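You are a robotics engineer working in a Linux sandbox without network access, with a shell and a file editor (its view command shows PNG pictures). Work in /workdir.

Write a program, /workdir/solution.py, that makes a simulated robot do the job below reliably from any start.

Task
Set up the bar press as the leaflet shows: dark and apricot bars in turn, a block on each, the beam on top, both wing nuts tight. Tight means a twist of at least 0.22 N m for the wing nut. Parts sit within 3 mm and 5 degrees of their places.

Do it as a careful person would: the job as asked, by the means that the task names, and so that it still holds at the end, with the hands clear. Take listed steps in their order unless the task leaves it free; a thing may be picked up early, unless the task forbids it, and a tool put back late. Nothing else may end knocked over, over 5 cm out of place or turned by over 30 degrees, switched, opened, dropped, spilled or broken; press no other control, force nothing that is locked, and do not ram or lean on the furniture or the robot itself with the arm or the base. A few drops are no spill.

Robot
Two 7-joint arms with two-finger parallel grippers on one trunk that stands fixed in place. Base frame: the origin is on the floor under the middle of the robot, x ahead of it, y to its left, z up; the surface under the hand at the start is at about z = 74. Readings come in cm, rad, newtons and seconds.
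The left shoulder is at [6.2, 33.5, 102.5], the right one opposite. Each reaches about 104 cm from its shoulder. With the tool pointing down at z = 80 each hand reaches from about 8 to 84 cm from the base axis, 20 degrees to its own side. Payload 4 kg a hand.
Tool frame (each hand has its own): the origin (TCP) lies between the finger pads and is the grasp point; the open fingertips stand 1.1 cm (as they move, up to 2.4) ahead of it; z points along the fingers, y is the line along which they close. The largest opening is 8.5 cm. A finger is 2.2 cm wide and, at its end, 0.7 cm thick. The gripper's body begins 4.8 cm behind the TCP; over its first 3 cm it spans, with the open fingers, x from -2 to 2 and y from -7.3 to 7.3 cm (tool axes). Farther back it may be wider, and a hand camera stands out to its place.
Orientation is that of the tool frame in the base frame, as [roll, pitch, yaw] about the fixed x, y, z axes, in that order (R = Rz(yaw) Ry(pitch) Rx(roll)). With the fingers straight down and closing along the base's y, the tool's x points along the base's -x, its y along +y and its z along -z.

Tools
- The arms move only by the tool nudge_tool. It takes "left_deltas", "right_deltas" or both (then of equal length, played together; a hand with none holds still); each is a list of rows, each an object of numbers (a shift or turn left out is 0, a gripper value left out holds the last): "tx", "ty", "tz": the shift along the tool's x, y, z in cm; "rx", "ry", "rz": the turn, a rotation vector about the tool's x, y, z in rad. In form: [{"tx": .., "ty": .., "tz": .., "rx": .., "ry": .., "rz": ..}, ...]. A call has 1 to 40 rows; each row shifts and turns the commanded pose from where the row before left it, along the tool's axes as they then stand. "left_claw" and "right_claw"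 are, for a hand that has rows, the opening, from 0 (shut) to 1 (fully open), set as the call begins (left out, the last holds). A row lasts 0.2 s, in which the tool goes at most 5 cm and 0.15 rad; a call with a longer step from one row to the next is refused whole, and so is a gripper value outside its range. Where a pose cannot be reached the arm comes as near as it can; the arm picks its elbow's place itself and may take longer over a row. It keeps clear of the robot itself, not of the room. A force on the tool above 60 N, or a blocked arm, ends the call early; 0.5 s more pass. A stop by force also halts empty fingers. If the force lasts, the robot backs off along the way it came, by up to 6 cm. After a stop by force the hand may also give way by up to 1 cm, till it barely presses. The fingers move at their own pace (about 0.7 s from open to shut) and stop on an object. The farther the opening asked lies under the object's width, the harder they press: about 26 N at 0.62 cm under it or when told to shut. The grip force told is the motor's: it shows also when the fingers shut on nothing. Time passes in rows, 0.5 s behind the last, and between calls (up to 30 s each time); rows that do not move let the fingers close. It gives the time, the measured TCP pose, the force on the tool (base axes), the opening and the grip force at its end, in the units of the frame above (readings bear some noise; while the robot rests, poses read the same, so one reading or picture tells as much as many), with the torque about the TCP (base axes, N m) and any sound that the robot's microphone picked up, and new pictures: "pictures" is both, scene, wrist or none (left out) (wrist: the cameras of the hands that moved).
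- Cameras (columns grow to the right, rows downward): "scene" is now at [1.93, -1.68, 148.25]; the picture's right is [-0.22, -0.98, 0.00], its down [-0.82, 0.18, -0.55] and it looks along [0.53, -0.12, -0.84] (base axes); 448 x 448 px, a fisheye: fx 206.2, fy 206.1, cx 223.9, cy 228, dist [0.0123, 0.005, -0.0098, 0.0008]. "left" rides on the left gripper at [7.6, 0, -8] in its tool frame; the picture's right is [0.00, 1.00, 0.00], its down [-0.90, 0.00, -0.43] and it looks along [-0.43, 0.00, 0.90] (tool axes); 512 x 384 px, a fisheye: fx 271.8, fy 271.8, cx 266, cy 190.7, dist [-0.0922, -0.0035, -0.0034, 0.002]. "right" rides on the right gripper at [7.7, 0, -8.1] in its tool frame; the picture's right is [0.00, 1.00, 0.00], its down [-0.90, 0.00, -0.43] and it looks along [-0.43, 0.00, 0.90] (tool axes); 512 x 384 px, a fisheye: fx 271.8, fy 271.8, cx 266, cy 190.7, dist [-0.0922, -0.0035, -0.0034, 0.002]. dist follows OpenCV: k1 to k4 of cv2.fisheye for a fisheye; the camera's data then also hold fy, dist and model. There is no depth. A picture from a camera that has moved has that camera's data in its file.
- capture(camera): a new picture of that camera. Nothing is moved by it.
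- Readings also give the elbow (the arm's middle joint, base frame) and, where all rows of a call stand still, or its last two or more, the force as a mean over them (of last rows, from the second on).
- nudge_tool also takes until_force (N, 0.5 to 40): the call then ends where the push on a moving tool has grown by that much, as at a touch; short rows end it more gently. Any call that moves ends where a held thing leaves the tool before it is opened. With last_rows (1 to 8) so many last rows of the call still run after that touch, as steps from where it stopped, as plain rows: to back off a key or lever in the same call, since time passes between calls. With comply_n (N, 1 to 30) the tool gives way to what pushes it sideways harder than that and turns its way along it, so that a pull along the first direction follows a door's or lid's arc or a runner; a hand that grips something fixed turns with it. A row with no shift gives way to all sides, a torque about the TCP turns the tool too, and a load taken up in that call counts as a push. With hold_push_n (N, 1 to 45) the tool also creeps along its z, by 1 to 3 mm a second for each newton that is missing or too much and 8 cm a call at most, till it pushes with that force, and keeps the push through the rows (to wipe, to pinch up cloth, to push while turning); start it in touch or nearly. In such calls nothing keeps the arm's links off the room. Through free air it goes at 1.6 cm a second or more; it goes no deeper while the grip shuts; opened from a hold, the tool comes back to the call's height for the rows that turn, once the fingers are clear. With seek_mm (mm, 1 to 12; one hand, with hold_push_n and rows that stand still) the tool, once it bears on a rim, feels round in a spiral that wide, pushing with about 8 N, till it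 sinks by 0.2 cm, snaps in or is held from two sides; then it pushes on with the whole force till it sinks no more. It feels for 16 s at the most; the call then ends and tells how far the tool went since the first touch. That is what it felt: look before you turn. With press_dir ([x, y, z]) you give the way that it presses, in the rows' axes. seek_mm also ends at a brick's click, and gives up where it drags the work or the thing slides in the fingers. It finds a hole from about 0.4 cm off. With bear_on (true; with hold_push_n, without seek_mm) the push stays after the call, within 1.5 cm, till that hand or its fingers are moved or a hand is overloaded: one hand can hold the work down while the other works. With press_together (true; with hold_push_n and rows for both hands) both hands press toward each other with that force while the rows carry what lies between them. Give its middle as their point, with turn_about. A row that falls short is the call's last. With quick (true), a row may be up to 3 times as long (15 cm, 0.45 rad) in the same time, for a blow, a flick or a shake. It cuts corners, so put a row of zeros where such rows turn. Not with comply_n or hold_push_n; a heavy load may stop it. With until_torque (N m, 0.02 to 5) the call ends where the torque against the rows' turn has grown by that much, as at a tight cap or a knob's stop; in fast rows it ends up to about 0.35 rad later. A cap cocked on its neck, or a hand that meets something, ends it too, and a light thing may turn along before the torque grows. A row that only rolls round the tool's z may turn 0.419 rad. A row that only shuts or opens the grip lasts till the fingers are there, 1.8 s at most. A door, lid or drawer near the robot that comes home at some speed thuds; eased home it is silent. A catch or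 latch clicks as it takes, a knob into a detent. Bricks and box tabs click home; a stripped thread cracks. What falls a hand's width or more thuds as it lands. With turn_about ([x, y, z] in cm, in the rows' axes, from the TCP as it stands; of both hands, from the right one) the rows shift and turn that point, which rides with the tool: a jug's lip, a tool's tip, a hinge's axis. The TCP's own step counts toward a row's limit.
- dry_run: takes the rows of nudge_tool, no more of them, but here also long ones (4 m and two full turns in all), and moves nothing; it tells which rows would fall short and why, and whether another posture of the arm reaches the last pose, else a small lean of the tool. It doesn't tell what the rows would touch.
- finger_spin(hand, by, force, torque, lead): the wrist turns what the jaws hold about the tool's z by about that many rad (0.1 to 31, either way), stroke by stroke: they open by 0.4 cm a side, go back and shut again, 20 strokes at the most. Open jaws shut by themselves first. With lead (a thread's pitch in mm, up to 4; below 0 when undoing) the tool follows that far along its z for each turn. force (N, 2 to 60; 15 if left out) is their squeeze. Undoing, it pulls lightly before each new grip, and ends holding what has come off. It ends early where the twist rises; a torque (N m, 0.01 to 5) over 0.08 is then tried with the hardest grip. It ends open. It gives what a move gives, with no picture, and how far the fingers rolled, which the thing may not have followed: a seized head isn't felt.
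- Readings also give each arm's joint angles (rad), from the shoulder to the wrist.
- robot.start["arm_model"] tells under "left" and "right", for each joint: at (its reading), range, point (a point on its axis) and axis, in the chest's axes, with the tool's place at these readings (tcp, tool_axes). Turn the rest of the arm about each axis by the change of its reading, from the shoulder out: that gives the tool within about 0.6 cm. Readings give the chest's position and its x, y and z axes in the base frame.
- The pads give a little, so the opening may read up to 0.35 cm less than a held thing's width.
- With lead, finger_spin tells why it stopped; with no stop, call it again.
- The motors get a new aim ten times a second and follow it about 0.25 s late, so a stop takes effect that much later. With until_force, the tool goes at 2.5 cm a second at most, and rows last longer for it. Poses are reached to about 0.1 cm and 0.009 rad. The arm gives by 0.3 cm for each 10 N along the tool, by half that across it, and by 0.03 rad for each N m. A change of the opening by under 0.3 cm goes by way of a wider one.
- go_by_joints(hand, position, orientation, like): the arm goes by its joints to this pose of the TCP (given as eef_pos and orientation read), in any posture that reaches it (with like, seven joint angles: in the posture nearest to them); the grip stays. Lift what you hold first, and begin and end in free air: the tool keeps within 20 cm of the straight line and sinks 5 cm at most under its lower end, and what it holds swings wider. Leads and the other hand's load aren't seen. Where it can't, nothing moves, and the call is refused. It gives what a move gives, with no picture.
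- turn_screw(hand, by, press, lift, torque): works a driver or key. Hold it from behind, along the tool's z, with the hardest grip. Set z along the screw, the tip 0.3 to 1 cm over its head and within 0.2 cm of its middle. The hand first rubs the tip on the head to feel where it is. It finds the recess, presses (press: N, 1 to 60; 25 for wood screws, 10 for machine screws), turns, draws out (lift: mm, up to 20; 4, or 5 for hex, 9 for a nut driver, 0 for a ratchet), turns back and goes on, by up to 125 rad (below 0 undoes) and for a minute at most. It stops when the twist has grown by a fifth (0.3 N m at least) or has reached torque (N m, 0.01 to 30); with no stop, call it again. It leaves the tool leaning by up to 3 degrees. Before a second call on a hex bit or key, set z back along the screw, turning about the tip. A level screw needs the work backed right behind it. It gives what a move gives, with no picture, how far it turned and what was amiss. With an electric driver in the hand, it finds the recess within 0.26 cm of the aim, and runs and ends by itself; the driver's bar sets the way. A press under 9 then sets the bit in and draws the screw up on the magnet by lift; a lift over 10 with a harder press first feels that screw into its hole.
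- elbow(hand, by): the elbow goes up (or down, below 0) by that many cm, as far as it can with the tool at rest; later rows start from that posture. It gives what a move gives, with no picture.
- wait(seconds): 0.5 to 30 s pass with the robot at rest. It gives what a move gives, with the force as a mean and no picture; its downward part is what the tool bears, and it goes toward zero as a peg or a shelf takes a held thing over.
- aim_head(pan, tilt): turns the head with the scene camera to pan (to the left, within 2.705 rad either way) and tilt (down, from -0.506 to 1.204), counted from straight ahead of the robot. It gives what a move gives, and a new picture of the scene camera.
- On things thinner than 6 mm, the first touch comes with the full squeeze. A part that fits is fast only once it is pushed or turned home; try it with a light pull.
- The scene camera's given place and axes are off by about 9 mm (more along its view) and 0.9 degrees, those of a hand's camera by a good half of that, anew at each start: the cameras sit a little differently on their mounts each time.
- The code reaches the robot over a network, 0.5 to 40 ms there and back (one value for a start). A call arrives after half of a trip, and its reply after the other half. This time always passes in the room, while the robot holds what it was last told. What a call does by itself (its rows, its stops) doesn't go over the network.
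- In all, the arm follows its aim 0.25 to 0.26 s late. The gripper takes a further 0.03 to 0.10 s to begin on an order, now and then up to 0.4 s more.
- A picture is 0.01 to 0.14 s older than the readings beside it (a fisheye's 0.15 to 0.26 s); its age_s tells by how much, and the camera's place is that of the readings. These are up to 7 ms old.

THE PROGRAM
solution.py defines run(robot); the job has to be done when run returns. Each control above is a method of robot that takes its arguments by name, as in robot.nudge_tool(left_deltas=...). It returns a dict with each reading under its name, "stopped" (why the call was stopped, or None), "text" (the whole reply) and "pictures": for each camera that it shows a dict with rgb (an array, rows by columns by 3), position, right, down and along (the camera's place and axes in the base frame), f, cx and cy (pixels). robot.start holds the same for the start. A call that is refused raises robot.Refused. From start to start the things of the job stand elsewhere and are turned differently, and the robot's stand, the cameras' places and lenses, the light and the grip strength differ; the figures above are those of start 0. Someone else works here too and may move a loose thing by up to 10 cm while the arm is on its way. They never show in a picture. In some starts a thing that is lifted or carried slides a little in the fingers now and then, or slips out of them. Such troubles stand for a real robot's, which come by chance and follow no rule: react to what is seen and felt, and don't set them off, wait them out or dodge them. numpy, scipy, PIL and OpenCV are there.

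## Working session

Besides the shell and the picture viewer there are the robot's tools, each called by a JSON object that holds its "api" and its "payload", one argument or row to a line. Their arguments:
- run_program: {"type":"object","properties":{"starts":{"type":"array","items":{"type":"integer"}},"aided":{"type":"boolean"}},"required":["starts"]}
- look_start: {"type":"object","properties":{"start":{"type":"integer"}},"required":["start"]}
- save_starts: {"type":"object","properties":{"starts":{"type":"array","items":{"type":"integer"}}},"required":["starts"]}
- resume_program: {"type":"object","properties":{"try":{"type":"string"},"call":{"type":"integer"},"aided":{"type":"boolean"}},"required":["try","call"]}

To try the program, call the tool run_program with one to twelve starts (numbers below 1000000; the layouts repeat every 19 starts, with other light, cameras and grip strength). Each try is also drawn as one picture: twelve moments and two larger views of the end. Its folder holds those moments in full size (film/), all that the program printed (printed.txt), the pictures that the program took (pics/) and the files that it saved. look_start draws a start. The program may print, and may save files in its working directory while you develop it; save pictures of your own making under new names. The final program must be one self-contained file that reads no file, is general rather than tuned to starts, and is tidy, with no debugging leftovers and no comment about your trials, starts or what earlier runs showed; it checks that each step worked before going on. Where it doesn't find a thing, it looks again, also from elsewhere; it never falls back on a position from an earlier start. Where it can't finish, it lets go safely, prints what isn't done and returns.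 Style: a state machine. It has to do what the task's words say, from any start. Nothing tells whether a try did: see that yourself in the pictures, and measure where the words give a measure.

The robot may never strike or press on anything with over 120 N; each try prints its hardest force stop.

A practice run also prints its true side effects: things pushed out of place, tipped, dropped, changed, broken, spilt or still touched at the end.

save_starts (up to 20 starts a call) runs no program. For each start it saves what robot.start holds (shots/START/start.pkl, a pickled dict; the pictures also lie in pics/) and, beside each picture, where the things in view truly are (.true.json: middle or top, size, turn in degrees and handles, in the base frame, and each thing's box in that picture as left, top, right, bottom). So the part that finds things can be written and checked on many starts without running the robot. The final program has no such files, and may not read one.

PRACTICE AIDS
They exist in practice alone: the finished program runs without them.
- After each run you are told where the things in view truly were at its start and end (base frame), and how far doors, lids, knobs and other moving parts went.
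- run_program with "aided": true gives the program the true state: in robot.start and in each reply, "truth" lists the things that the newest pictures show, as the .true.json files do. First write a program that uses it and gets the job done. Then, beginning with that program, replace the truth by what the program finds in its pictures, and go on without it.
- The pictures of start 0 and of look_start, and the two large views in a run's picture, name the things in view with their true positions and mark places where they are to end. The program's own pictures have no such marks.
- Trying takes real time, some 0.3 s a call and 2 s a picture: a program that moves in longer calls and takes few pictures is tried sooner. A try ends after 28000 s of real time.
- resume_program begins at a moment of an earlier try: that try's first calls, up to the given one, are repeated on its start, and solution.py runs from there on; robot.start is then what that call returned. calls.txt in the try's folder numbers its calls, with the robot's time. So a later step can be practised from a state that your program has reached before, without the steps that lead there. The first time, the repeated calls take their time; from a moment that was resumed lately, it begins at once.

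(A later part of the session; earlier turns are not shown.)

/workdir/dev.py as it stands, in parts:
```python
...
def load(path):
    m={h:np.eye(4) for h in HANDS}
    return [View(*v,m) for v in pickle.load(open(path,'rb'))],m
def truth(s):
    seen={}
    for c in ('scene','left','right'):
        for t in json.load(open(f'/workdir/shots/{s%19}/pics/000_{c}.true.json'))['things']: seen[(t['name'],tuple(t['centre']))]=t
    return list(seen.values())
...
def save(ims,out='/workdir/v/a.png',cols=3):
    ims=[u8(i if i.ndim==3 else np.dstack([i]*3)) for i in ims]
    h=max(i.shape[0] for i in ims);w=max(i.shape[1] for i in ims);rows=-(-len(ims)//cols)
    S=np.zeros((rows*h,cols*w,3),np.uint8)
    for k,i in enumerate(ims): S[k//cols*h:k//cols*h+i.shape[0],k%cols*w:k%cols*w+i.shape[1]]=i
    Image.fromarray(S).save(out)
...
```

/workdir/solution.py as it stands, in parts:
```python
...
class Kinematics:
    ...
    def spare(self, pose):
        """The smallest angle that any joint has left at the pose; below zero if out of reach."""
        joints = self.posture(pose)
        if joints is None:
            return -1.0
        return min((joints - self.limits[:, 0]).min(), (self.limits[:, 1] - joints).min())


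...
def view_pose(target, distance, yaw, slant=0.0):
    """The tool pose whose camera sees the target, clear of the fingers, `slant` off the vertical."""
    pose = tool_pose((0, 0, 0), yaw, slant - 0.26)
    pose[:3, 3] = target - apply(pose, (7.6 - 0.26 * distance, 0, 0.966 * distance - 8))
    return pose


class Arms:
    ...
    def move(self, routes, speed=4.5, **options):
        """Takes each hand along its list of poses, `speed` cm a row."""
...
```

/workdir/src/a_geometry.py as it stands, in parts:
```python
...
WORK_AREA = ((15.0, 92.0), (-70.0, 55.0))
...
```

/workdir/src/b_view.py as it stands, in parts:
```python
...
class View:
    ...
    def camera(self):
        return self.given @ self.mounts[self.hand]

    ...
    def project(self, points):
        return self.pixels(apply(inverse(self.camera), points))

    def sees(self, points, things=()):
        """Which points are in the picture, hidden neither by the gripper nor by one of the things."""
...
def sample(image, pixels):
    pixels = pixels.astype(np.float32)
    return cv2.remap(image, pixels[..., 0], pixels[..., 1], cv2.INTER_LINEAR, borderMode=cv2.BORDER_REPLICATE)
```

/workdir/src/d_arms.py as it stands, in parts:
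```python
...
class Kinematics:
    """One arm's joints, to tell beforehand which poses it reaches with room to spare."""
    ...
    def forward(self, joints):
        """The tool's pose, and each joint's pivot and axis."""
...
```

```bash
cd /workdir && cat src/b_view.py src/c_fit.py
```

```text
# ---------------------------------------------------------------- pictures

class View:
    """A picture from a hand camera. `mounts` holds, by hand, the correction of the camera's given pose."""

    def __init__(self, picture, hand, tool, opening, mounts):
        self.hand, self.tool, self.opening, self.mounts = hand, tool, opening, mounts
        self.rgb = np.asarray(picture["rgb"]).astype(np.float32)
        self.given = shift(*picture["position"])
        self.given[:3, :3] = np.array([picture["right"], picture["down"], picture["along"]]).T
        self.focal = np.array([picture["f"], picture.get("fy", picture["f"])])
        self.centre = np.array([picture["cx"], picture["cy"]])
        self.lens = np.r_[np.array(picture["dist"])[::-1], 1.0]
        self.gripper = np.concatenate([finger_boxes(opening), PALM_BOXES]) + [[-0.15], [0.15]]
        self.tones, self.likenesses = None, {}

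    @property
    def camera(self):
        return self.given @ self.mounts[self.hand]

    def pixels(self, local):
        """Fisheye projection of points in the camera's own frame."""
        radius = np.hypot(local[..., 0], local[..., 1]) + 1e-12
        angle = np.arctan2(radius, local[..., 2])
        bent = angle * np.polyval(self.lens, np.minimum(angle, 1.5) ** 2)
        return self.centre + self.focal * local[..., :2] * (bent / radius)[..., None]

    def project(self, points):
        return self.pixels(apply(inverse(self.camera), points))

    def sees(self, points, things=()):
        """Which points are in the picture, hidden neither by the gripper nor by one of the things."""
        eye = self.camera[:3, 3]
        pixels = self.project(points)
        seen = ((pixels > 5) & (pixels < np.array(self.rgb.shape[1::-1]) - 6)).all(-1)
        seen &= np.linalg.norm(pixels - self.centre, axis=-1) < 0.9 * self.focal[0]
        rays = points - eye
        reach = 1 - 0.1 / np.linalg.norm(rays, axis=-1)
        for pose, boxes in [(self.tool, self.gripper)] + [(t.pose, t.shape.boxes) for t in things]:
            seen &= ~ray_hits(boxes, apply(inverse(pose), eye), rays @ pose[:3, :3], reach)
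        return seen

    def likeness(self, colour):
        """How well each pixel agrees with a colour, from 0 to 1."""
        if self.tones is None:
            logs = np.log(self.rgb + 6)
            ground = plan_grid(self.camera[:2, 3], 30, 1.0, MAT_Z)
            ground = ground[self.sees(ground) & (ground[..., 0] > WORK_AREA[0][0] + 10)]
            grey = sample(logs, self.project(ground)[None])[0]
            red, green, blue = np.moveaxis(logs - np.median(grey, axis=0), -1, 0)
            self.tones = dict(light=green, warm=red - blue, ruddy=red - 2 * green + blue)
        if colour not in self.likenesses:
            self.likenesses[colour] = colour(**self.tones).astype(np.float32)
        return self.likenesses[colour]


def plan_grid(middle, radius, cell, z):
    """Points of a level square grid, by rows of x and columns of y."""
    ticks = np.arange(-radius, radius + cell / 2, cell)
    return np.stack(np.meshgrid(middle[0] + ticks, middle[1] + ticks, [z], indexing="ij"), -1)[:, :, 0]


def sample(image, pixels):
    pixels = pixels.astype(np.float32)
    return cv2.remap(image, pixels[..., 0], pixels[..., 1], cv2.INTER_LINEAR, borderMode=cv2.BORDER_REPLICATE)


# ---------------------------------------------------------------- fitting shapes to pictures

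ALL_FREE = np.array([1, 1, 1, 0.2, 0.2, 0.2])
UPRIGHT = np.array([1, 1, 1, 0, 0, 0.2])
MOUNT_SPREAD = np.array([0.6, 0.6, 0.6, 0.015, 0.015, 0.015])


def visible_edges(view, thing, others, outline_only):
    """The edge samples of a thing that the view shows well, with the way outward across each."""
    shape = thing.shape
    eye = apply(inverse(thing.pose), view.camera[:3, 3])
    rays = shape.points - eye
    across = unit(np.cross(rays, shape.tangents))
    widths = np.einsum("nfk,nk->nf", shape.faces, across)
    across *= np.where(widths.sum(1) > 0, -1, 1)[:, None]
    points = shape.points + shape.rounding * across
    keep = np.ones(len(points), bool)
    if outline_only or shape.rounding:
        keep &= (widths.prod(1) > 0) & ~ray_hits(shape.boxes, eye, points + 0.2 * across - eye)
    else:
        facing = np.einsum("nfk,nk->nf", shape.faces[:, ::-1], rays) > 0
        pixels_wide = np.abs(widths) * view.focal[0] / np.linalg.norm(rays, axis=1)[:, None]
        keep &= ~(facing & (pixels_wide > 0.6) & (pixels_wide < 2.0)).any(1)
    keep &= view.sees(apply(thing.pose, points), list(others) + ([] if shape.rounding else [thing]))
    return points[keep], across[keep]


def find_edges(view, thing, reach, others=(), colour=None):
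    """Looks across each visible edge, `reach` pixels to both sides, for the step in the picture.

    With `colour`, only the outline is sought, where that colour ends.
    Gives the edge points, the pixels found, the directions searched, and which were found.
    """
    points, across = visible_edges(view, thing, others, colour is not None)
    if not len(points):
        return points, np.zeros((0, 2)), np.zeros((0, 2)), np.zeros(0, bool)
    pixels = view.project(apply(thing.pose, points))
    normals = unit(view.project(apply(thing.pose, points + 0.01 * across)) - pixels)
    offsets = np.arange(-reach - 1, reach + 1.01, 0.5)
    line = pixels[:, None] + offsets[:, None] * normals[:, None]
    sideways = normals[:, None, ::-1] * (1, -1)
    image = view.rgb if colour is None else view.likeness(colour)
    profile = sum(sample(image, line + k * sideways) for k in (-1, 0, 1)) / 3
    slope = profile[:, :-2] - profile[:, 2:]
    slope = np.linalg.norm(slope, axis=2) / 8 if colour is None else slope / 0.1
    inner = slope[:, 1:-1]
    peaks = inner * ((inner >= slope[:, :-2]) & (inner > slope[:, 2:]) & (inner > 1))
    best = (peaks * np.exp(-(offsets[2:-2] / reach) ** 2)).argmax(1)
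    before, at, after = (slope[np.arange(len(best)), best + k] for k in range(3))
    offset = offsets[best + 2] + (0.25 * (before - after) / np.minimum(before - 2 * at + after, -1e-6)).clip(-0.5, 0.5)
    return points, pixels + offset[:, None] * normals, normals, peaks.max(1) > 0


def fit(thing, views, reaches, spread=ALL_FREE, others=(), colour=None, calibrate=()):
    """Moves the thing's pose until its edges lie on those in the views.

    `spread` tells how far each of the six freedoms may be off, in the thing's own axes. The cameras of the
    hands in `calibrate` are corrected along with it. Gives the share of the edges that then match.
    """
    middle = shift(*thing.shape.middle)
    origin = thing.pose @ middle
    spread = np.concatenate([spread] + [MOUNT_SPREAD] * len(calibrate))
    mounts = views[0].mounts
    first_mounts = dict(mounts)

    def errors(values, clues):
        steps = (values * spread).reshape(-1, 6)
        thing.pose = origin @ small_step(steps[0]) @ inverse(middle)
        for hand, step in zip(calibrate, steps[1:]):
            mounts[hand] = first_mounts[hand] @ small_step(step)
        return np.concatenate([((view.project(apply(thing.pose, points[found])) - pixels[found]) * normals[found]).sum(1)
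                               for view, (points, pixels, normals, found) in zip(views, clues)])

    values, free = np.zeros(len(spread)), np.flatnonzero(spread)
    for reach in reaches:
        clues = [find_edges(view, thing, reach, others, colour) for view in views]
        error = errors(values, clues)
        jacobian = np.array([errors(values + 1e-3 * np.eye(len(values))[k], clues) - error for k in free]).T / 1e-3
        step = np.zeros(len(free))
        for scale in (reach / 2, reach / 4, reach / 4, reach / 5):
            weighted = jacobian.T / (1 + ((error + jacobian @ step) / scale) ** 2)
            step = -np.linalg.solve(weighted @ jacobian + np.eye(len(free)), weighted @ error + values[free])
        values[free] += step
        error = errors(values, clues)
    return (np.abs(error) < 0.8).sum() / max(20, sum(len(clue[0]) for clue in clues))
```

```bash
cd /workdir && cat src/d_arms.py ex5.py dev.py tools.py t1.py
```

```text
# ---------------------------------------------------------------- arms

class Setback(Exception):
    """A step did not work out; the text says how."""


class Kinematics:
    """One arm's joints, to tell beforehand which poses it reaches with room to spare."""

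    WRIST_TO_TCP = 31.0

    def __init__(self, start, hand):
        model = start["arm_model"][hand]
        chest = shift(*start["chest position"])
        chest[:3, :3] = np.array(start["chest axes"]).T
        self.rest, self.limits = np.array(model["at"]), np.array(model["range"])
        self.pivots = apply(chest, model["point"])
        self.axes = unit(np.array(model["axis"]) @ chest[:3, :3].T)
        self.tool = shift(*apply(chest, model["tcp"]))
        self.tool[:3, :3] = chest[:3, :3] @ np.array(model["tool_axes"]).T
        self.shoulder = self.pivots[1]
        self.sense = np.sign(self.axes[0, 2])

    def forward(self, joints):
        """The tool's pose, and each joint's pivot and axis."""
        link, pivots, axes = np.eye(4), [], []
        for pivot, axis, angle in zip(self.pivots, self.axes, joints - self.rest):
            pivots.append(apply(link, pivot))
            axes.append(link[:3, :3] @ axis)
            link = link @ shift(*pivot) @ turn(*axis * angle) @ shift(*-pivot)
        return link @ self.tool, np.array(pivots), np.array(axes)

    def wrist(self, pose):
        """The wrist as seen from the shoulder."""
        return pose[:3, 3] - self.WRIST_TO_TCP * pose[:3, 2] - self.shoulder

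    def bearing(self, pose):
        x, y, _ = self.wrist(pose)
        return np.arctan2(y, x)

    def posture(self, pose):
        """Joint angles for the pose with the elbow on top, or None."""
        if np.linalg.norm(self.wrist(pose)) > 73.4:
            return None
        joints = np.array([self.sense * self.bearing(pose), 0.6, 0, 1.4, 0, 1.1, 0])
        joints[6] = self.sense * wrap(heading(pose) - self.bearing(pose))
        free = [0, 1, 3, 4, 5, 6]
        for _ in range(40):
            tool, pivots, axes = self.forward(joints)
            error = np.r_[pose[:3, 3] - tool[:3, 3], 30 * rotation_vector(pose @ inverse(tool))]
            if np.linalg.norm(error) < 0.05:
                return wrap(joints)
            jacobian = np.r_[np.cross(axes, tool[:3, 3] - pivots).T, 30 * axes.T][:, free]
            step = np.linalg.solve(jacobian.T @ jacobian + 0.5 * np.eye(6), jacobian.T @ error)
            joints[free] += step / max(1, np.abs(step).max() / 0.5)
        return None

    def spare(self, pose):
        """The smallest angle that any joint has left at the pose; below zero if out of reach."""
        joints = self.posture(pose)
        if joints is None:
            return -1.0
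        return min((joints - self.limits[:, 0]).min(), (self.limits[:, 1] - joints).min())


def tool_pose(position, yaw, pitch=0.0):
    """Fingers down with the camera toward `yaw`; a pitch above zero lifts the camera's view."""
    return shift(*position) @ turn(z=yaw + np.pi) @ turn(y=-pitch) @ FINGERS_DOWN


def view_pose(target, distance, yaw, slant=0.0):
    """The tool pose whose camera sees the target, clear of the fingers, `slant` off the vertical."""
    pose = tool_pose((0, 0, 0), yaw, slant - 0.26)
    pose[:3, 3] = target - apply(pose, (7.6 - 0.26 * distance, 0, 0.966 * distance - 8))
    return pose


class Arms:
    """The robot's two arms and hand cameras, with the newest readings."""

    MAX_ROWS = 40

    def __init__(self, robot):
        self.robot, self.reading = robot, dict(robot.start)
        self.kinematics = {hand: Kinematics(robot.start, hand) for hand in HANDS}
        self.mounts = {hand: np.eye(4) for hand in HANDS}

    def call(self, tool, **arguments):
        try:
            reply = getattr(self.robot, tool)(**arguments)
        except self.robot.Refused as refusal:
            raise Setback(f"{tool} was refused: {refusal}") from None
        self.reading.update(reply)
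        return reply

    def pose(self, hand):
        pose = shift(*self.reading[f"{hand}_eef_pos"])
        pose[:3, :3] = Rotation.from_euler("xyz", self.reading[f"{hand}_orientation"]).as_matrix()
        return pose

    def joints(self, hand):
        return np.array(self.reading[f"{hand}_joint angles"])

    def opening(self, hand):
        return self.reading[f"{hand}_grip_width"]

    def force(self, hand):
        return np.array(self.reading[f"{hand}_wrist_force"])

    def torque(self, hand):
        return np.array(self.reading[f"{hand}_ft_torque"])

    def wait(self, seconds=0.5):
        self.call("wait", seconds=seconds)

    def look(self, *hands):
        """A picture from each of these hands, once the arms are at rest."""
        self.wait()
        return [View(self.robot.capture(camera=hand)["pictures"][hand], hand, self.pose(hand),
                     self.opening(hand), self.mounts) for hand in hands]

    def leg(self, hand, start, goal, speed):
        """Poses from start to goal, a row apart. The hand rolls the way round that its last joint allows."""
        arm = self.kinematics[hand]
        roll = wrap(heading(goal) - heading(start))
        if abs(roll) > 0.3:
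            last_joint = self.joints(hand)[6] + arm.sense * (
                wrap(heading(start) - heading(self.pose(hand))) + roll - arm.bearing(goal) + arm.bearing(self.pose(hand)))
            roll -= arm.sense * 2 * np.pi * np.round(last_joint / (2 * np.pi))
        tilt = rotation_vector(inverse(turn(z=roll) @ start) @ goal)
        travel = goal[:3, 3] - start[:3, 3]
        swing = np.linalg.norm(tilt) + abs(roll)
        count = int(np.ceil(max(np.linalg.norm(travel) / speed, swing / min(0.14, 0.07 * speed), 1)))
        ramp = np.minimum(np.arange(1, count + 4), np.arange(count + 3, 0, -1)).clip(max=3) if count > 2 else np.ones(count)
        poses = []
        for share in np.cumsum(ramp) / ramp.sum():
            pose = turn(z=share * roll) @ start @ turn(*share * tilt)
            pose[:3, 3] = start[:3, 3] + share * travel
            poses.append(pose)
        return poses

    @staticmethod
    def row(step):
        values = np.r_[step[:3, 3], rotation_vector(step)]
        return dict(zip(("tx", "ty", "tz", "rx", "ry", "rz"), values.tolist()))

    def nudge(self, rows, **options):
        """Plays the rows of each hand; tells why the robot stopped early, or None."""
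        count = max(map(len, rows.values()))
        for first in range(0, count, self.MAX_ROWS):
            chunk = {f"{hand}_deltas": (steps + [{}] * count)[first:min(first + self.MAX_ROWS, count)]
                     for hand, steps in rows.items()}
            stopped = self.call("nudge_tool", **chunk, **options)["stopped"]
            if stopped:
                return stopped
        return None

    def move(self, routes, speed=4.5, **options):
        """Takes each hand along its list of poses, `speed` cm a row."""
        rows = {}
        for hand, route in routes.items():
            poses = [self.pose(hand)]
            for goal in route:
                poses += self.leg(hand, poses[-1], goal, speed)
            rows[hand] = [self.row(inverse(a) @ b) for a, b in zip(poses, poses[1:])]
        return self.nudge(rows, **options)

    def take_posture(self, hand, goal):
        """Goes to a pose in free air by the joints, which puts the elbow on top."""
        self.call("go_by_joints", hand=hand, position=goal[:3, 3].tolist(),
                  orientation=Rotation.from_matrix(goal[:3, :3]).as_euler("xyz").tolist(),
                  like=self.kinematics[hand].posture(goal).tolist())


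import pickle
def run(robot):
    A=Arms(robot); log=open('log.txt','w'); V=[]
    def note(tag,goals):
        for h,g in goals.items():
            print(tag,h,A.reading['clock'],np.round(gap(A.pose(h),g),3),A.joints(h).round(2),np.round(A.kinematics[h].posture(g),2),file=log)
    def snap(*hs):
        A.wait()
        for h in hs: V.append((robot.capture(camera=h)['pictures'][h],h,A.pose(h),A.opening(h)))
    spots={'left':[(36,36),(64,36),(64,10),(36,10)],'right':[(36,-16),(64,-16),(64,-44),(36,-44)]}
    for k in range(4):
        goals={h:view_pose(np.array([*spots[h][k],MAT_Z]),36,0,0.09) for h in HANDS}
        if k==0:
            for h in HANDS:
                try: A.take_posture(h,goals[h])
                except Setback as e: print(e,file=log); A.move({h:[goals[h]]})
        else: print(A.move({h:[goals[h]] for h in HANDS}),file=log)
        note('survey',goals); snap(*HANDS)
    base=[t for t in robot.start['truth'] if t['name']=='press base'][0]
    c=np.array([*base['centre'][:2],77.7])
    for h in HANDS:
        sh=A.kinematics[h].shoulder; az=np.arctan2(c[1]-sh[1],c[0]-sh[0])
        for dy,sl in ((-1.9,.5),(0,.15),(1.9,.45)):
            g=view_pose(c,27,az+dy,sl)
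            print(A.move({h:[g]}),file=log); note('cal',{h:g}); snap(h)
        if h=='left': g=tool_pose((36,42,105),0); A.move({h:[g]}); note('park',{h:g})
    pickle.dump(V,open('views.pkl','wb'))
import pickle,glob,json,time
for f in sorted(glob.glob('/workdir/src/*.py')): exec(compile(open(f).read(),f,'exec'))
from PIL import Image
np.set_printoptions(precision=2,suppress=True,linewidth=160)
def load(path):
    m={h:np.eye(4) for h in HANDS}
    return [View(*v,m) for v in pickle.load(open(path,'rb'))],m
def truth(s):
    seen={}
    for c in ('scene','left','right'):
        for t in json.load(open(f'/workdir/shots/{s%19}/pics/000_{c}.true.json'))['things']: seen[(t['name'],tuple(t['centre']))]=t
    return list(seen.values())
def u8(a): return np.clip(a,0,255).astype(np.uint8)
def save(ims,out='/workdir/v/a.png',cols=3):
    ims=[u8(i if i.ndim==3 else np.dstack([i]*3)) for i in ims]
    h=max(i.shape[0] for i in ims);w=max(i.shape[1] for i in ims);rows=-(-len(ims)//cols)
    S=np.zeros((rows*h,cols*w,3),np.uint8)
    for k,i in enumerate(ims): S[k//cols*h:k//cols*h+i.shape[0],k%cols*w:k%cols*w+i.shape[1]]=i
    Image.fromarray(S).save(out)
def overlay(v,things,s=2,at=None,half=(60,80)):
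    im=u8(cv2.resize(v.rgb,None,fx=s,fy=s,interpolation=cv2.INTER_CUBIC)).copy()
    for t in things:
        P=apply(t.pose,t.shape.points); P=P[v.sees(P,things)]
        for u in v.project(P): cv2.circle(im,tuple(int(a) for a in np.round((u*s+(s-1)/2)*4)),3,(0,255,0),-1,cv2.LINE_AA,2)
    if at is not None:
        u=np.clip(v.project(np.array(at,float)),0,511);u=(u*s).astype(int);b=200*s;im=cv2.copyMakeBorder(im,b,b,b,b,0)
        im=im[u[1]+b-half[0]*s:u[1]+b+half[0]*s,u[0]+b-half[1]*s:u[0]+b+half[1]*s]
    return im
import json,pickle,numpy as np
from PIL import Image
def up(path,out,box=None,s=3):
    im=Image.open(path).convert('RGB')
    if box: im=im.crop(box)
    im=im.resize((int(im.width*s),int(im.height*s)),Image.BICUBIC); im.save(out)
def sheet(paths,out,cols=2,s=1,box=None):
    ims=[Image.open(p).convert('RGB') for p in paths]
    if box: ims=[i.crop(box) for i in ims]
    ims=[i.resize((int(i.width*s),int(i.height*s)),Image.BICUBIC) for i in ims]
    w=max(i.width for i in ims);h=max(i.height for i in ims)
    rows=(len(ims)+cols-1)//cols
    S=Image.new('RGB',(w*cols,h*rows))
    for k,i in enumerate(ims): S.paste(i,((k%cols)*w,(k//cols)*h))
    S.save(out)
exec(open('/workdir/dev.py').read())
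def warmth(light,warm,ruddy): return ((warm-.25)/.3).clip(0,1)
st={}
for s in (0,3,5,8,9,10,14):
    V,m=load(f'/workdir/runs/008_start{s}/views.pkl'); T=truth(s)
    b=[t for t in T if t['name']=='press base'][0]
    th=Thing('base',BASE,shift(b['centre'][0]+.5,b['centre'][1]-.5,77.75)@turn(z=np.radians(b['yaw']+2)))
    vs=[v for v in V if np.linalg.norm(v.camera[:2,3]-th.middle[:2])<32]
    t0=time.time()
    q0=fit(th,vs,(20,14,10,6),colour=warmth,calibrate=HANDS)
    q=fit(th,vs,(4,3,2,2),calibrate=HANDS)
    print(s,len(vs),round(q0,2),round(q,2),th.pose[:3,3]-[*b['centre'][:2],77.75],round(np.degrees(heading(th.pose))-b['yaw'],2),th.pose[:2,2].round(4)*1000,m['left'][:3,3],m['right'][:3,3],round(time.time()-t0,1))
    pickle.dump((m,th.pose),open(f'v/mounts{s}.pkl','wb'))
    for v in V:
        v.likeness(warmth)
        for t in T:
            if t['name']=='cross plate':continue
            P=np.array([*t['centre'][:2],t['foot_top_z'][1]-.2 if t['name']!='press base' else 77.7])
            if v.sees(P[None])[0] and np.linalg.norm(P[:2]-v.camera[:2,3])<30:
                u=v.project(P).round().astype(int); r=0 if t['name']=='side wall' else 3
                st.setdefault(t['name'],[]).append([np.median(v.tones[k][u[1]-r:u[1]+r+1,u[0]-r:u[0]+r+1]) for k in('light','warm','ruddy')])
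for k,a in st.items(): print(k,len(a),np.percentile(a,[0,5,50,95,100],axis=0).T.round(2).tolist())
V,m=load(f'/workdir/runs/008_start9/views.pkl');ims=[]
for v in (V[3],V[5],V[4]):
    v.likeness(warmth); t=v.tones; ims+=[v.rgb[:300],128+t['light'][:300]*100,64+t['warm'][:300]*150,128+t['ruddy'][:300]*400]
save(ims,cols=4)
```

```bash
cd /workdir && cat > t2.py <<'E'
exec(open('/workdir/dev.py').read())
V,m=load('/workdir/runs/008_start3/views.pkl')
save([v.rgb for v in V[:8]]+[V[8].rgb],cols=3)
for t in truth(3): print({k:t[k] for k in t if k!='box'})
E
python t2.py | cut -c1-260
```

```text
{'name': 'press base', 'centre': [51.8, 6.0, 80.7], 'size': [25.6, 13.2, 10.5], 'yaw': -90.0, 'tilt': 0, 'foot_top_z': [75.4, 85.9]}
{'name': 'side wall', 'centre': [56.4, 31.0, 78.1], 'size': [17.6, 1.0, 4.4], 'yaw': -90.0, 'tilt': 0, 'foot_top_z': [75.9, 80.3]}
{'name': 'side wall', 'centre': [61.2, 31.0, 78.1], 'size': [17.6, 1.0, 4.4], 'yaw': -90.0, 'tilt': 0, 'foot_top_z': [75.9, 80.3]}
{'name': 'cross plate', 'centre': [36.0, 28.5, 77.6], 'size': [8.7, 0.3, 3.6], 'yaw': -90.0, 'tilt': 0, 'foot_top_z': [75.8, 79.4]}
{'name': 'cross plate', 'centre': [39.4, 28.5, 77.6], 'size': [8.7, 0.3, 3.6], 'yaw': -90.0, 'tilt': 0, 'foot_top_z': [75.8, 79.4]}
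{'name': 'cross plate', 'centre': [42.8, 28.5, 77.6], 'size': [8.7, 0.3, 3.6], 'yaw': -90.0, 'tilt': 0, 'foot_top_z': [75.8, 79.4]}
{'name': 'cross plate', 'centre': [46.2, 28.5, 77.6], 'size': [8.7, 0.3, 3.6], 'yaw': -90.0, 'tilt': 0, 'foot_top_z': [75.8, 79.4]}
{'name': 'cross plate', 'centre': [49.6, 28.5, 77.6], 'size': [8.7, 0.3, 3.6], 'yaw': -90.0, 'tilt': 0, 'foot_top_z': [75.8, 79.4]}
{'name': 'dark bar', 'centre': [57.1, -22.5, 76.8], 'size': [3.0, 7.6, 2.0], 'yaw': 145.0, 'tilt': 0, 'foot_top_z': [75.8, 77.8]}
{'name': 'press block', 'centre': [37.5, -13.0, 77.2], 'size': [3.1, 7.8, 3.6], 'yaw': 155.0, 'tilt': 0, 'foot_top_z': [75.4, 79.0]}
{'name': 'apricot bar', 'centre': [69.1, -28.2, 75.5], 'size': [3.0, 7.6, 2.0], 'yaw': 36.0, 'tilt': 90, 'foot_top_z': [74.0, 77.0]}
{'name': 'press block', 'centre': [30.5, -24.0, 77.2], 'size': [3.1, 7.8, 3.6], 'yaw': -165.0, 'tilt': 0, 'foot_top_z': [75.4, 79.0]}
{'name': 'dark bar', 'centre': [41.3, -39.1, 75.7], 'size': [3.0, 7.6, 2.0], 'yaw': -131.0, 'tilt': 13, 'foot_top_z': [73.9, 77.5]}
{'name': 'press block', 'centre': [45.9, -13.7, 77.2], 'size': [3.1, 7.8, 3.6], 'yaw': 15.0, 'tilt': 0, 'foot_top_z': [75.4, 79.0]}
{'name': 'apricot bar', 'centre': [50.7, -39.5, 75.0], 'size': [3.0, 7.6, 2.0], 'yaw': -56.0, 'tilt': 0, 'foot_top_z': [74.0, 76.0]}
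{'name': 'press block', 'centre': [39.5, -30.4, 77.2], 'size': [3.1, 7.8, 3.6], 'yaw': 116.0, 'tilt': 0, 'foot_top_z': [75.4, 79.0]}
```

View /workdir/v/a.png

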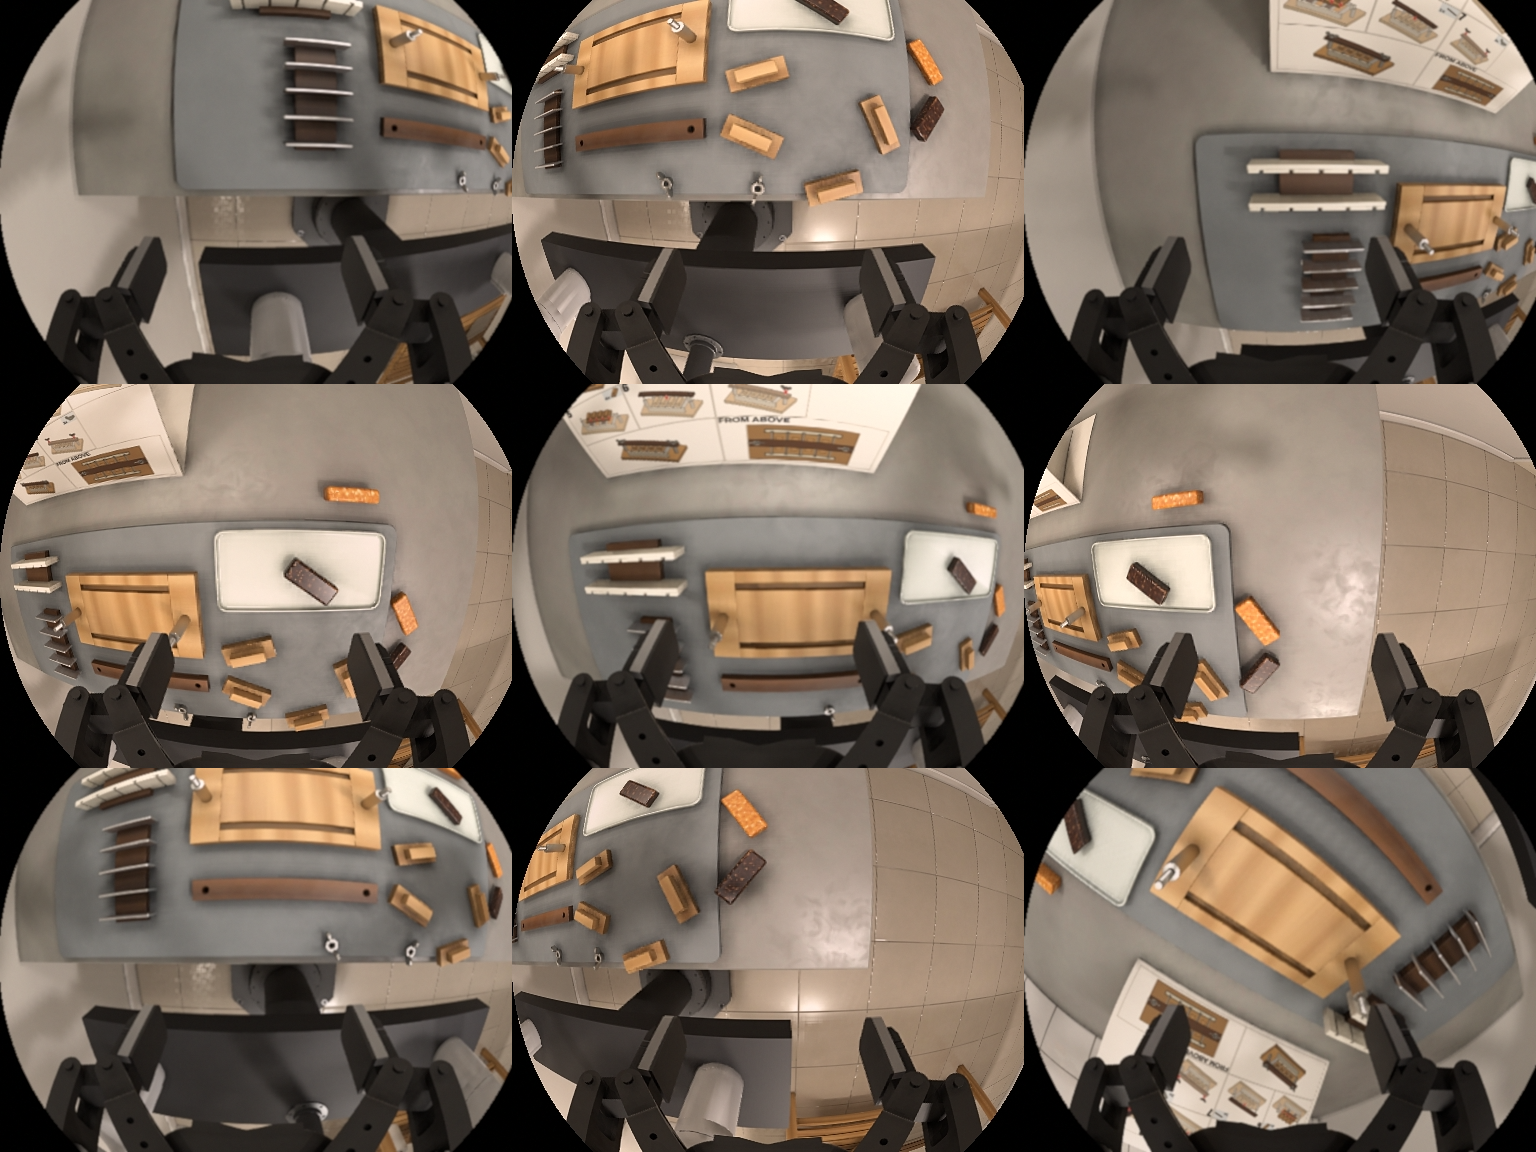

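```bash
cd /workdir && cat > t2.py <<'E'
exec(open('/workdir/dev.py').read())
ims=[np.array(Image.open(f'shots/{s}/pics/000_scene.png').convert('RGB')) for s in (0,1,2,3,5,8,9,10,14)]
save(ims,cols=3)
st=pickle.load(open('shots/0/start.pkl','rb'))
print(np.array(st['arm_model']['left']['range']).T)
k=Kinematics(st,'left'); t,p,a=k.forward(np.zeros(7)); print(p,a,t)
k=Kinematics(st,'right'); t,p,a=k.forward(np.zeros(7)); print(p,a,t)
E
python t2.py
```

```text
[[-3.05 -2.2  -3.05  0.03 -3.05 -2.04 -3.05]
 [ 3.05  2.2   3.05  2.53  3.05  2.04  3.05]]
[[  6.    32.98  89.66]
 [  5.99  33.52 102.5 ]
 [  6.    34.16 123.54]
 [  6.    33.52 144.58]
 [  6.    32.88 165.41]
 [  6.01  32.87 176.01]
 [  6.01  32.84 192.75]] [[ 0.  0. -1.]
 [-0.  1.  0.]
 [ 0. -0.  1.]
 [-0.  1. -0.]
 [ 0.  0.  1.]
 [-0.  1.  0.]
 [ 0. -0.  1.]] [[ -1.     0.     0.     6.02]
 [ -0.    -1.    -0.    32.84]
 [  0.    -0.     1.   206.96]
 [  0.     0.     0.     1.  ]]
[[  6.02 -33.02  89.66]
 [  6.03 -33.56 102.5 ]
 [  6.02 -34.2  123.53]
 [  6.03 -33.56 144.57]
 [  6.03 -32.93 165.41]
 [  6.02 -32.91 176.  ]
 [  6.03 -32.9  192.74]] [[ 0.  0.  1.]
 [-0.  1.  0.]
 [ 0. -0. -1.]
 [-0.  1.  0.]
 [ 0.  0. -1.]
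 [-0.  1.  0.]
 [ 0.  0. -1.]] [[ -1.     0.    -0.     6.03]
 [ -0.    -1.    -0.   -32.9 ]
 [ -0.    -0.     1.   206.95]
 [  0.     0.     0.     1.  ]]
```

View /workdir/v/a.png

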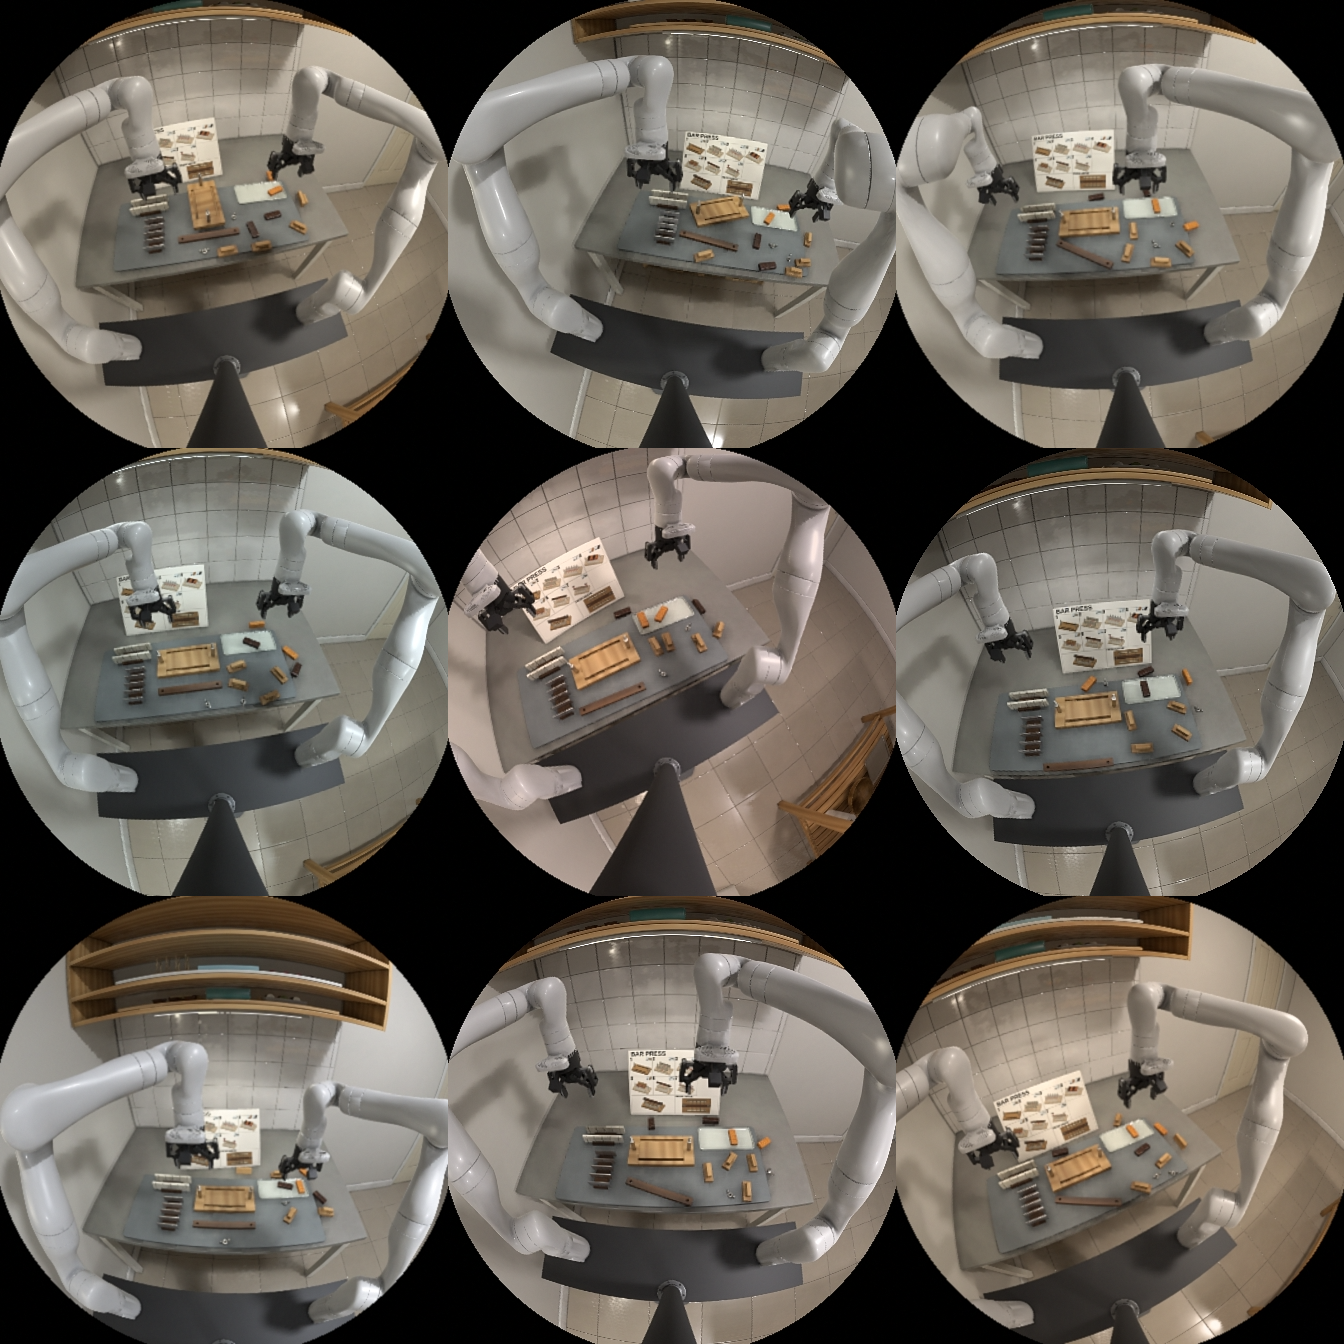

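```bash
cd /workdir && cat > t2.py <<'E'
exec(open('/workdir/dev.py').read())
def grid(z,cell=0.25):
    (x0,x1),(y0,y1)=WORK_AREA
    return np.stack(np.meshgrid(np.arange(x1,x0,-cell),np.arange(y1,y0,-cell),[z],indexing='ij'),-1)[:,:,0]
ims=[]
for s in (0,3,8,9,10,14):
    V,m=load(f'/workdir/runs/008_start{s}/views.pkl'); m.update(pickle.load(open(f'v/mounts{s}.pkl','rb'))[0])
    G=grid(74); acc=0;W=0;t0=time.time()
    for v in V[:8]:
        d=G-v.camera[:3,3]; w=v.sees(G)*(d[...,2]/np.linalg.norm(d,axis=-1))**8
        acc=acc+sample(v.rgb,v.project(G))*w[...,None];W=W+w
    ims.append(acc/(W[...,None]+1e-9)); print(time.time()-t0)
save(ims,cols=3)
E
python t2.py
```

```text
3.783660650253296
4.116423845291138
3.9049336910247803
3.9666852951049805
3.7699642181396484
3.901945114135742
```

View /workdir/v/a.png

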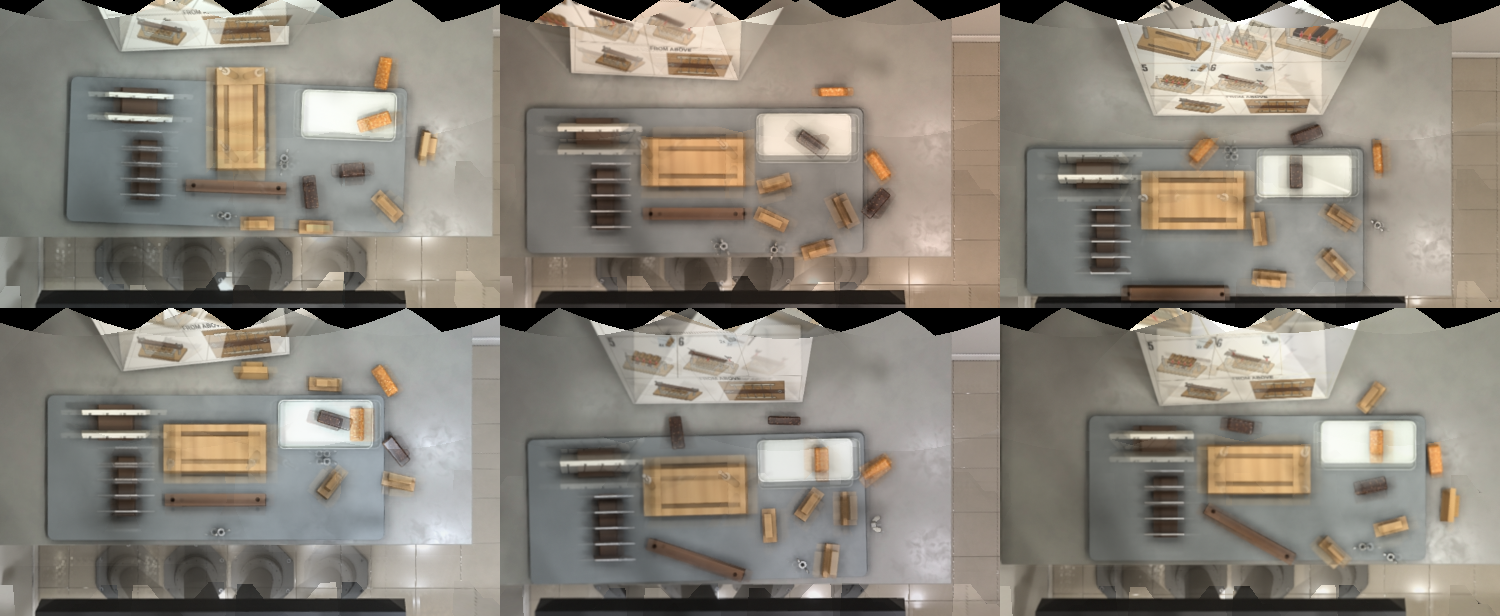

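```bash
cd /workdir && python - <<'E'
s=open('ex5.py').read()
s=s.replace("""            g=view_pose(c,27,az+dy,sl)
""","""            for sl2,dy2 in ((sl,dy),(sl,dy*.7),(sl,dy*.5),(.5,dy*.3)):
                g=view_pose(c,27,az+dy2,sl2)
                if A.kinematics[h].spare(g)>.15: break
""").replace("print(A.move({h:[g]}),file=log)","print(A.move({h:[g]}),file=log)")
open('ex5.py','w').write(s)
E
cat > build.sh <<'E'
#!/bin/bash
# usage: build.sh [extra files]  -> solution.py
cd /workdir
python - "$@" <<'P'
import sys,glob
parts=[open(f).read().strip('\n') for f in sorted(glob.glob('src/*.py'))+sys.argv[1:]]
open('solution.py','w').write('\n\n\n'.join(parts)+'\n')
P
python -c "import ast;ast.parse(open('solution.py').read())" && wc -l solution.py
E
chmod +x build.sh; ./build.sh ex5.py
```

```text
565 solution.py
```

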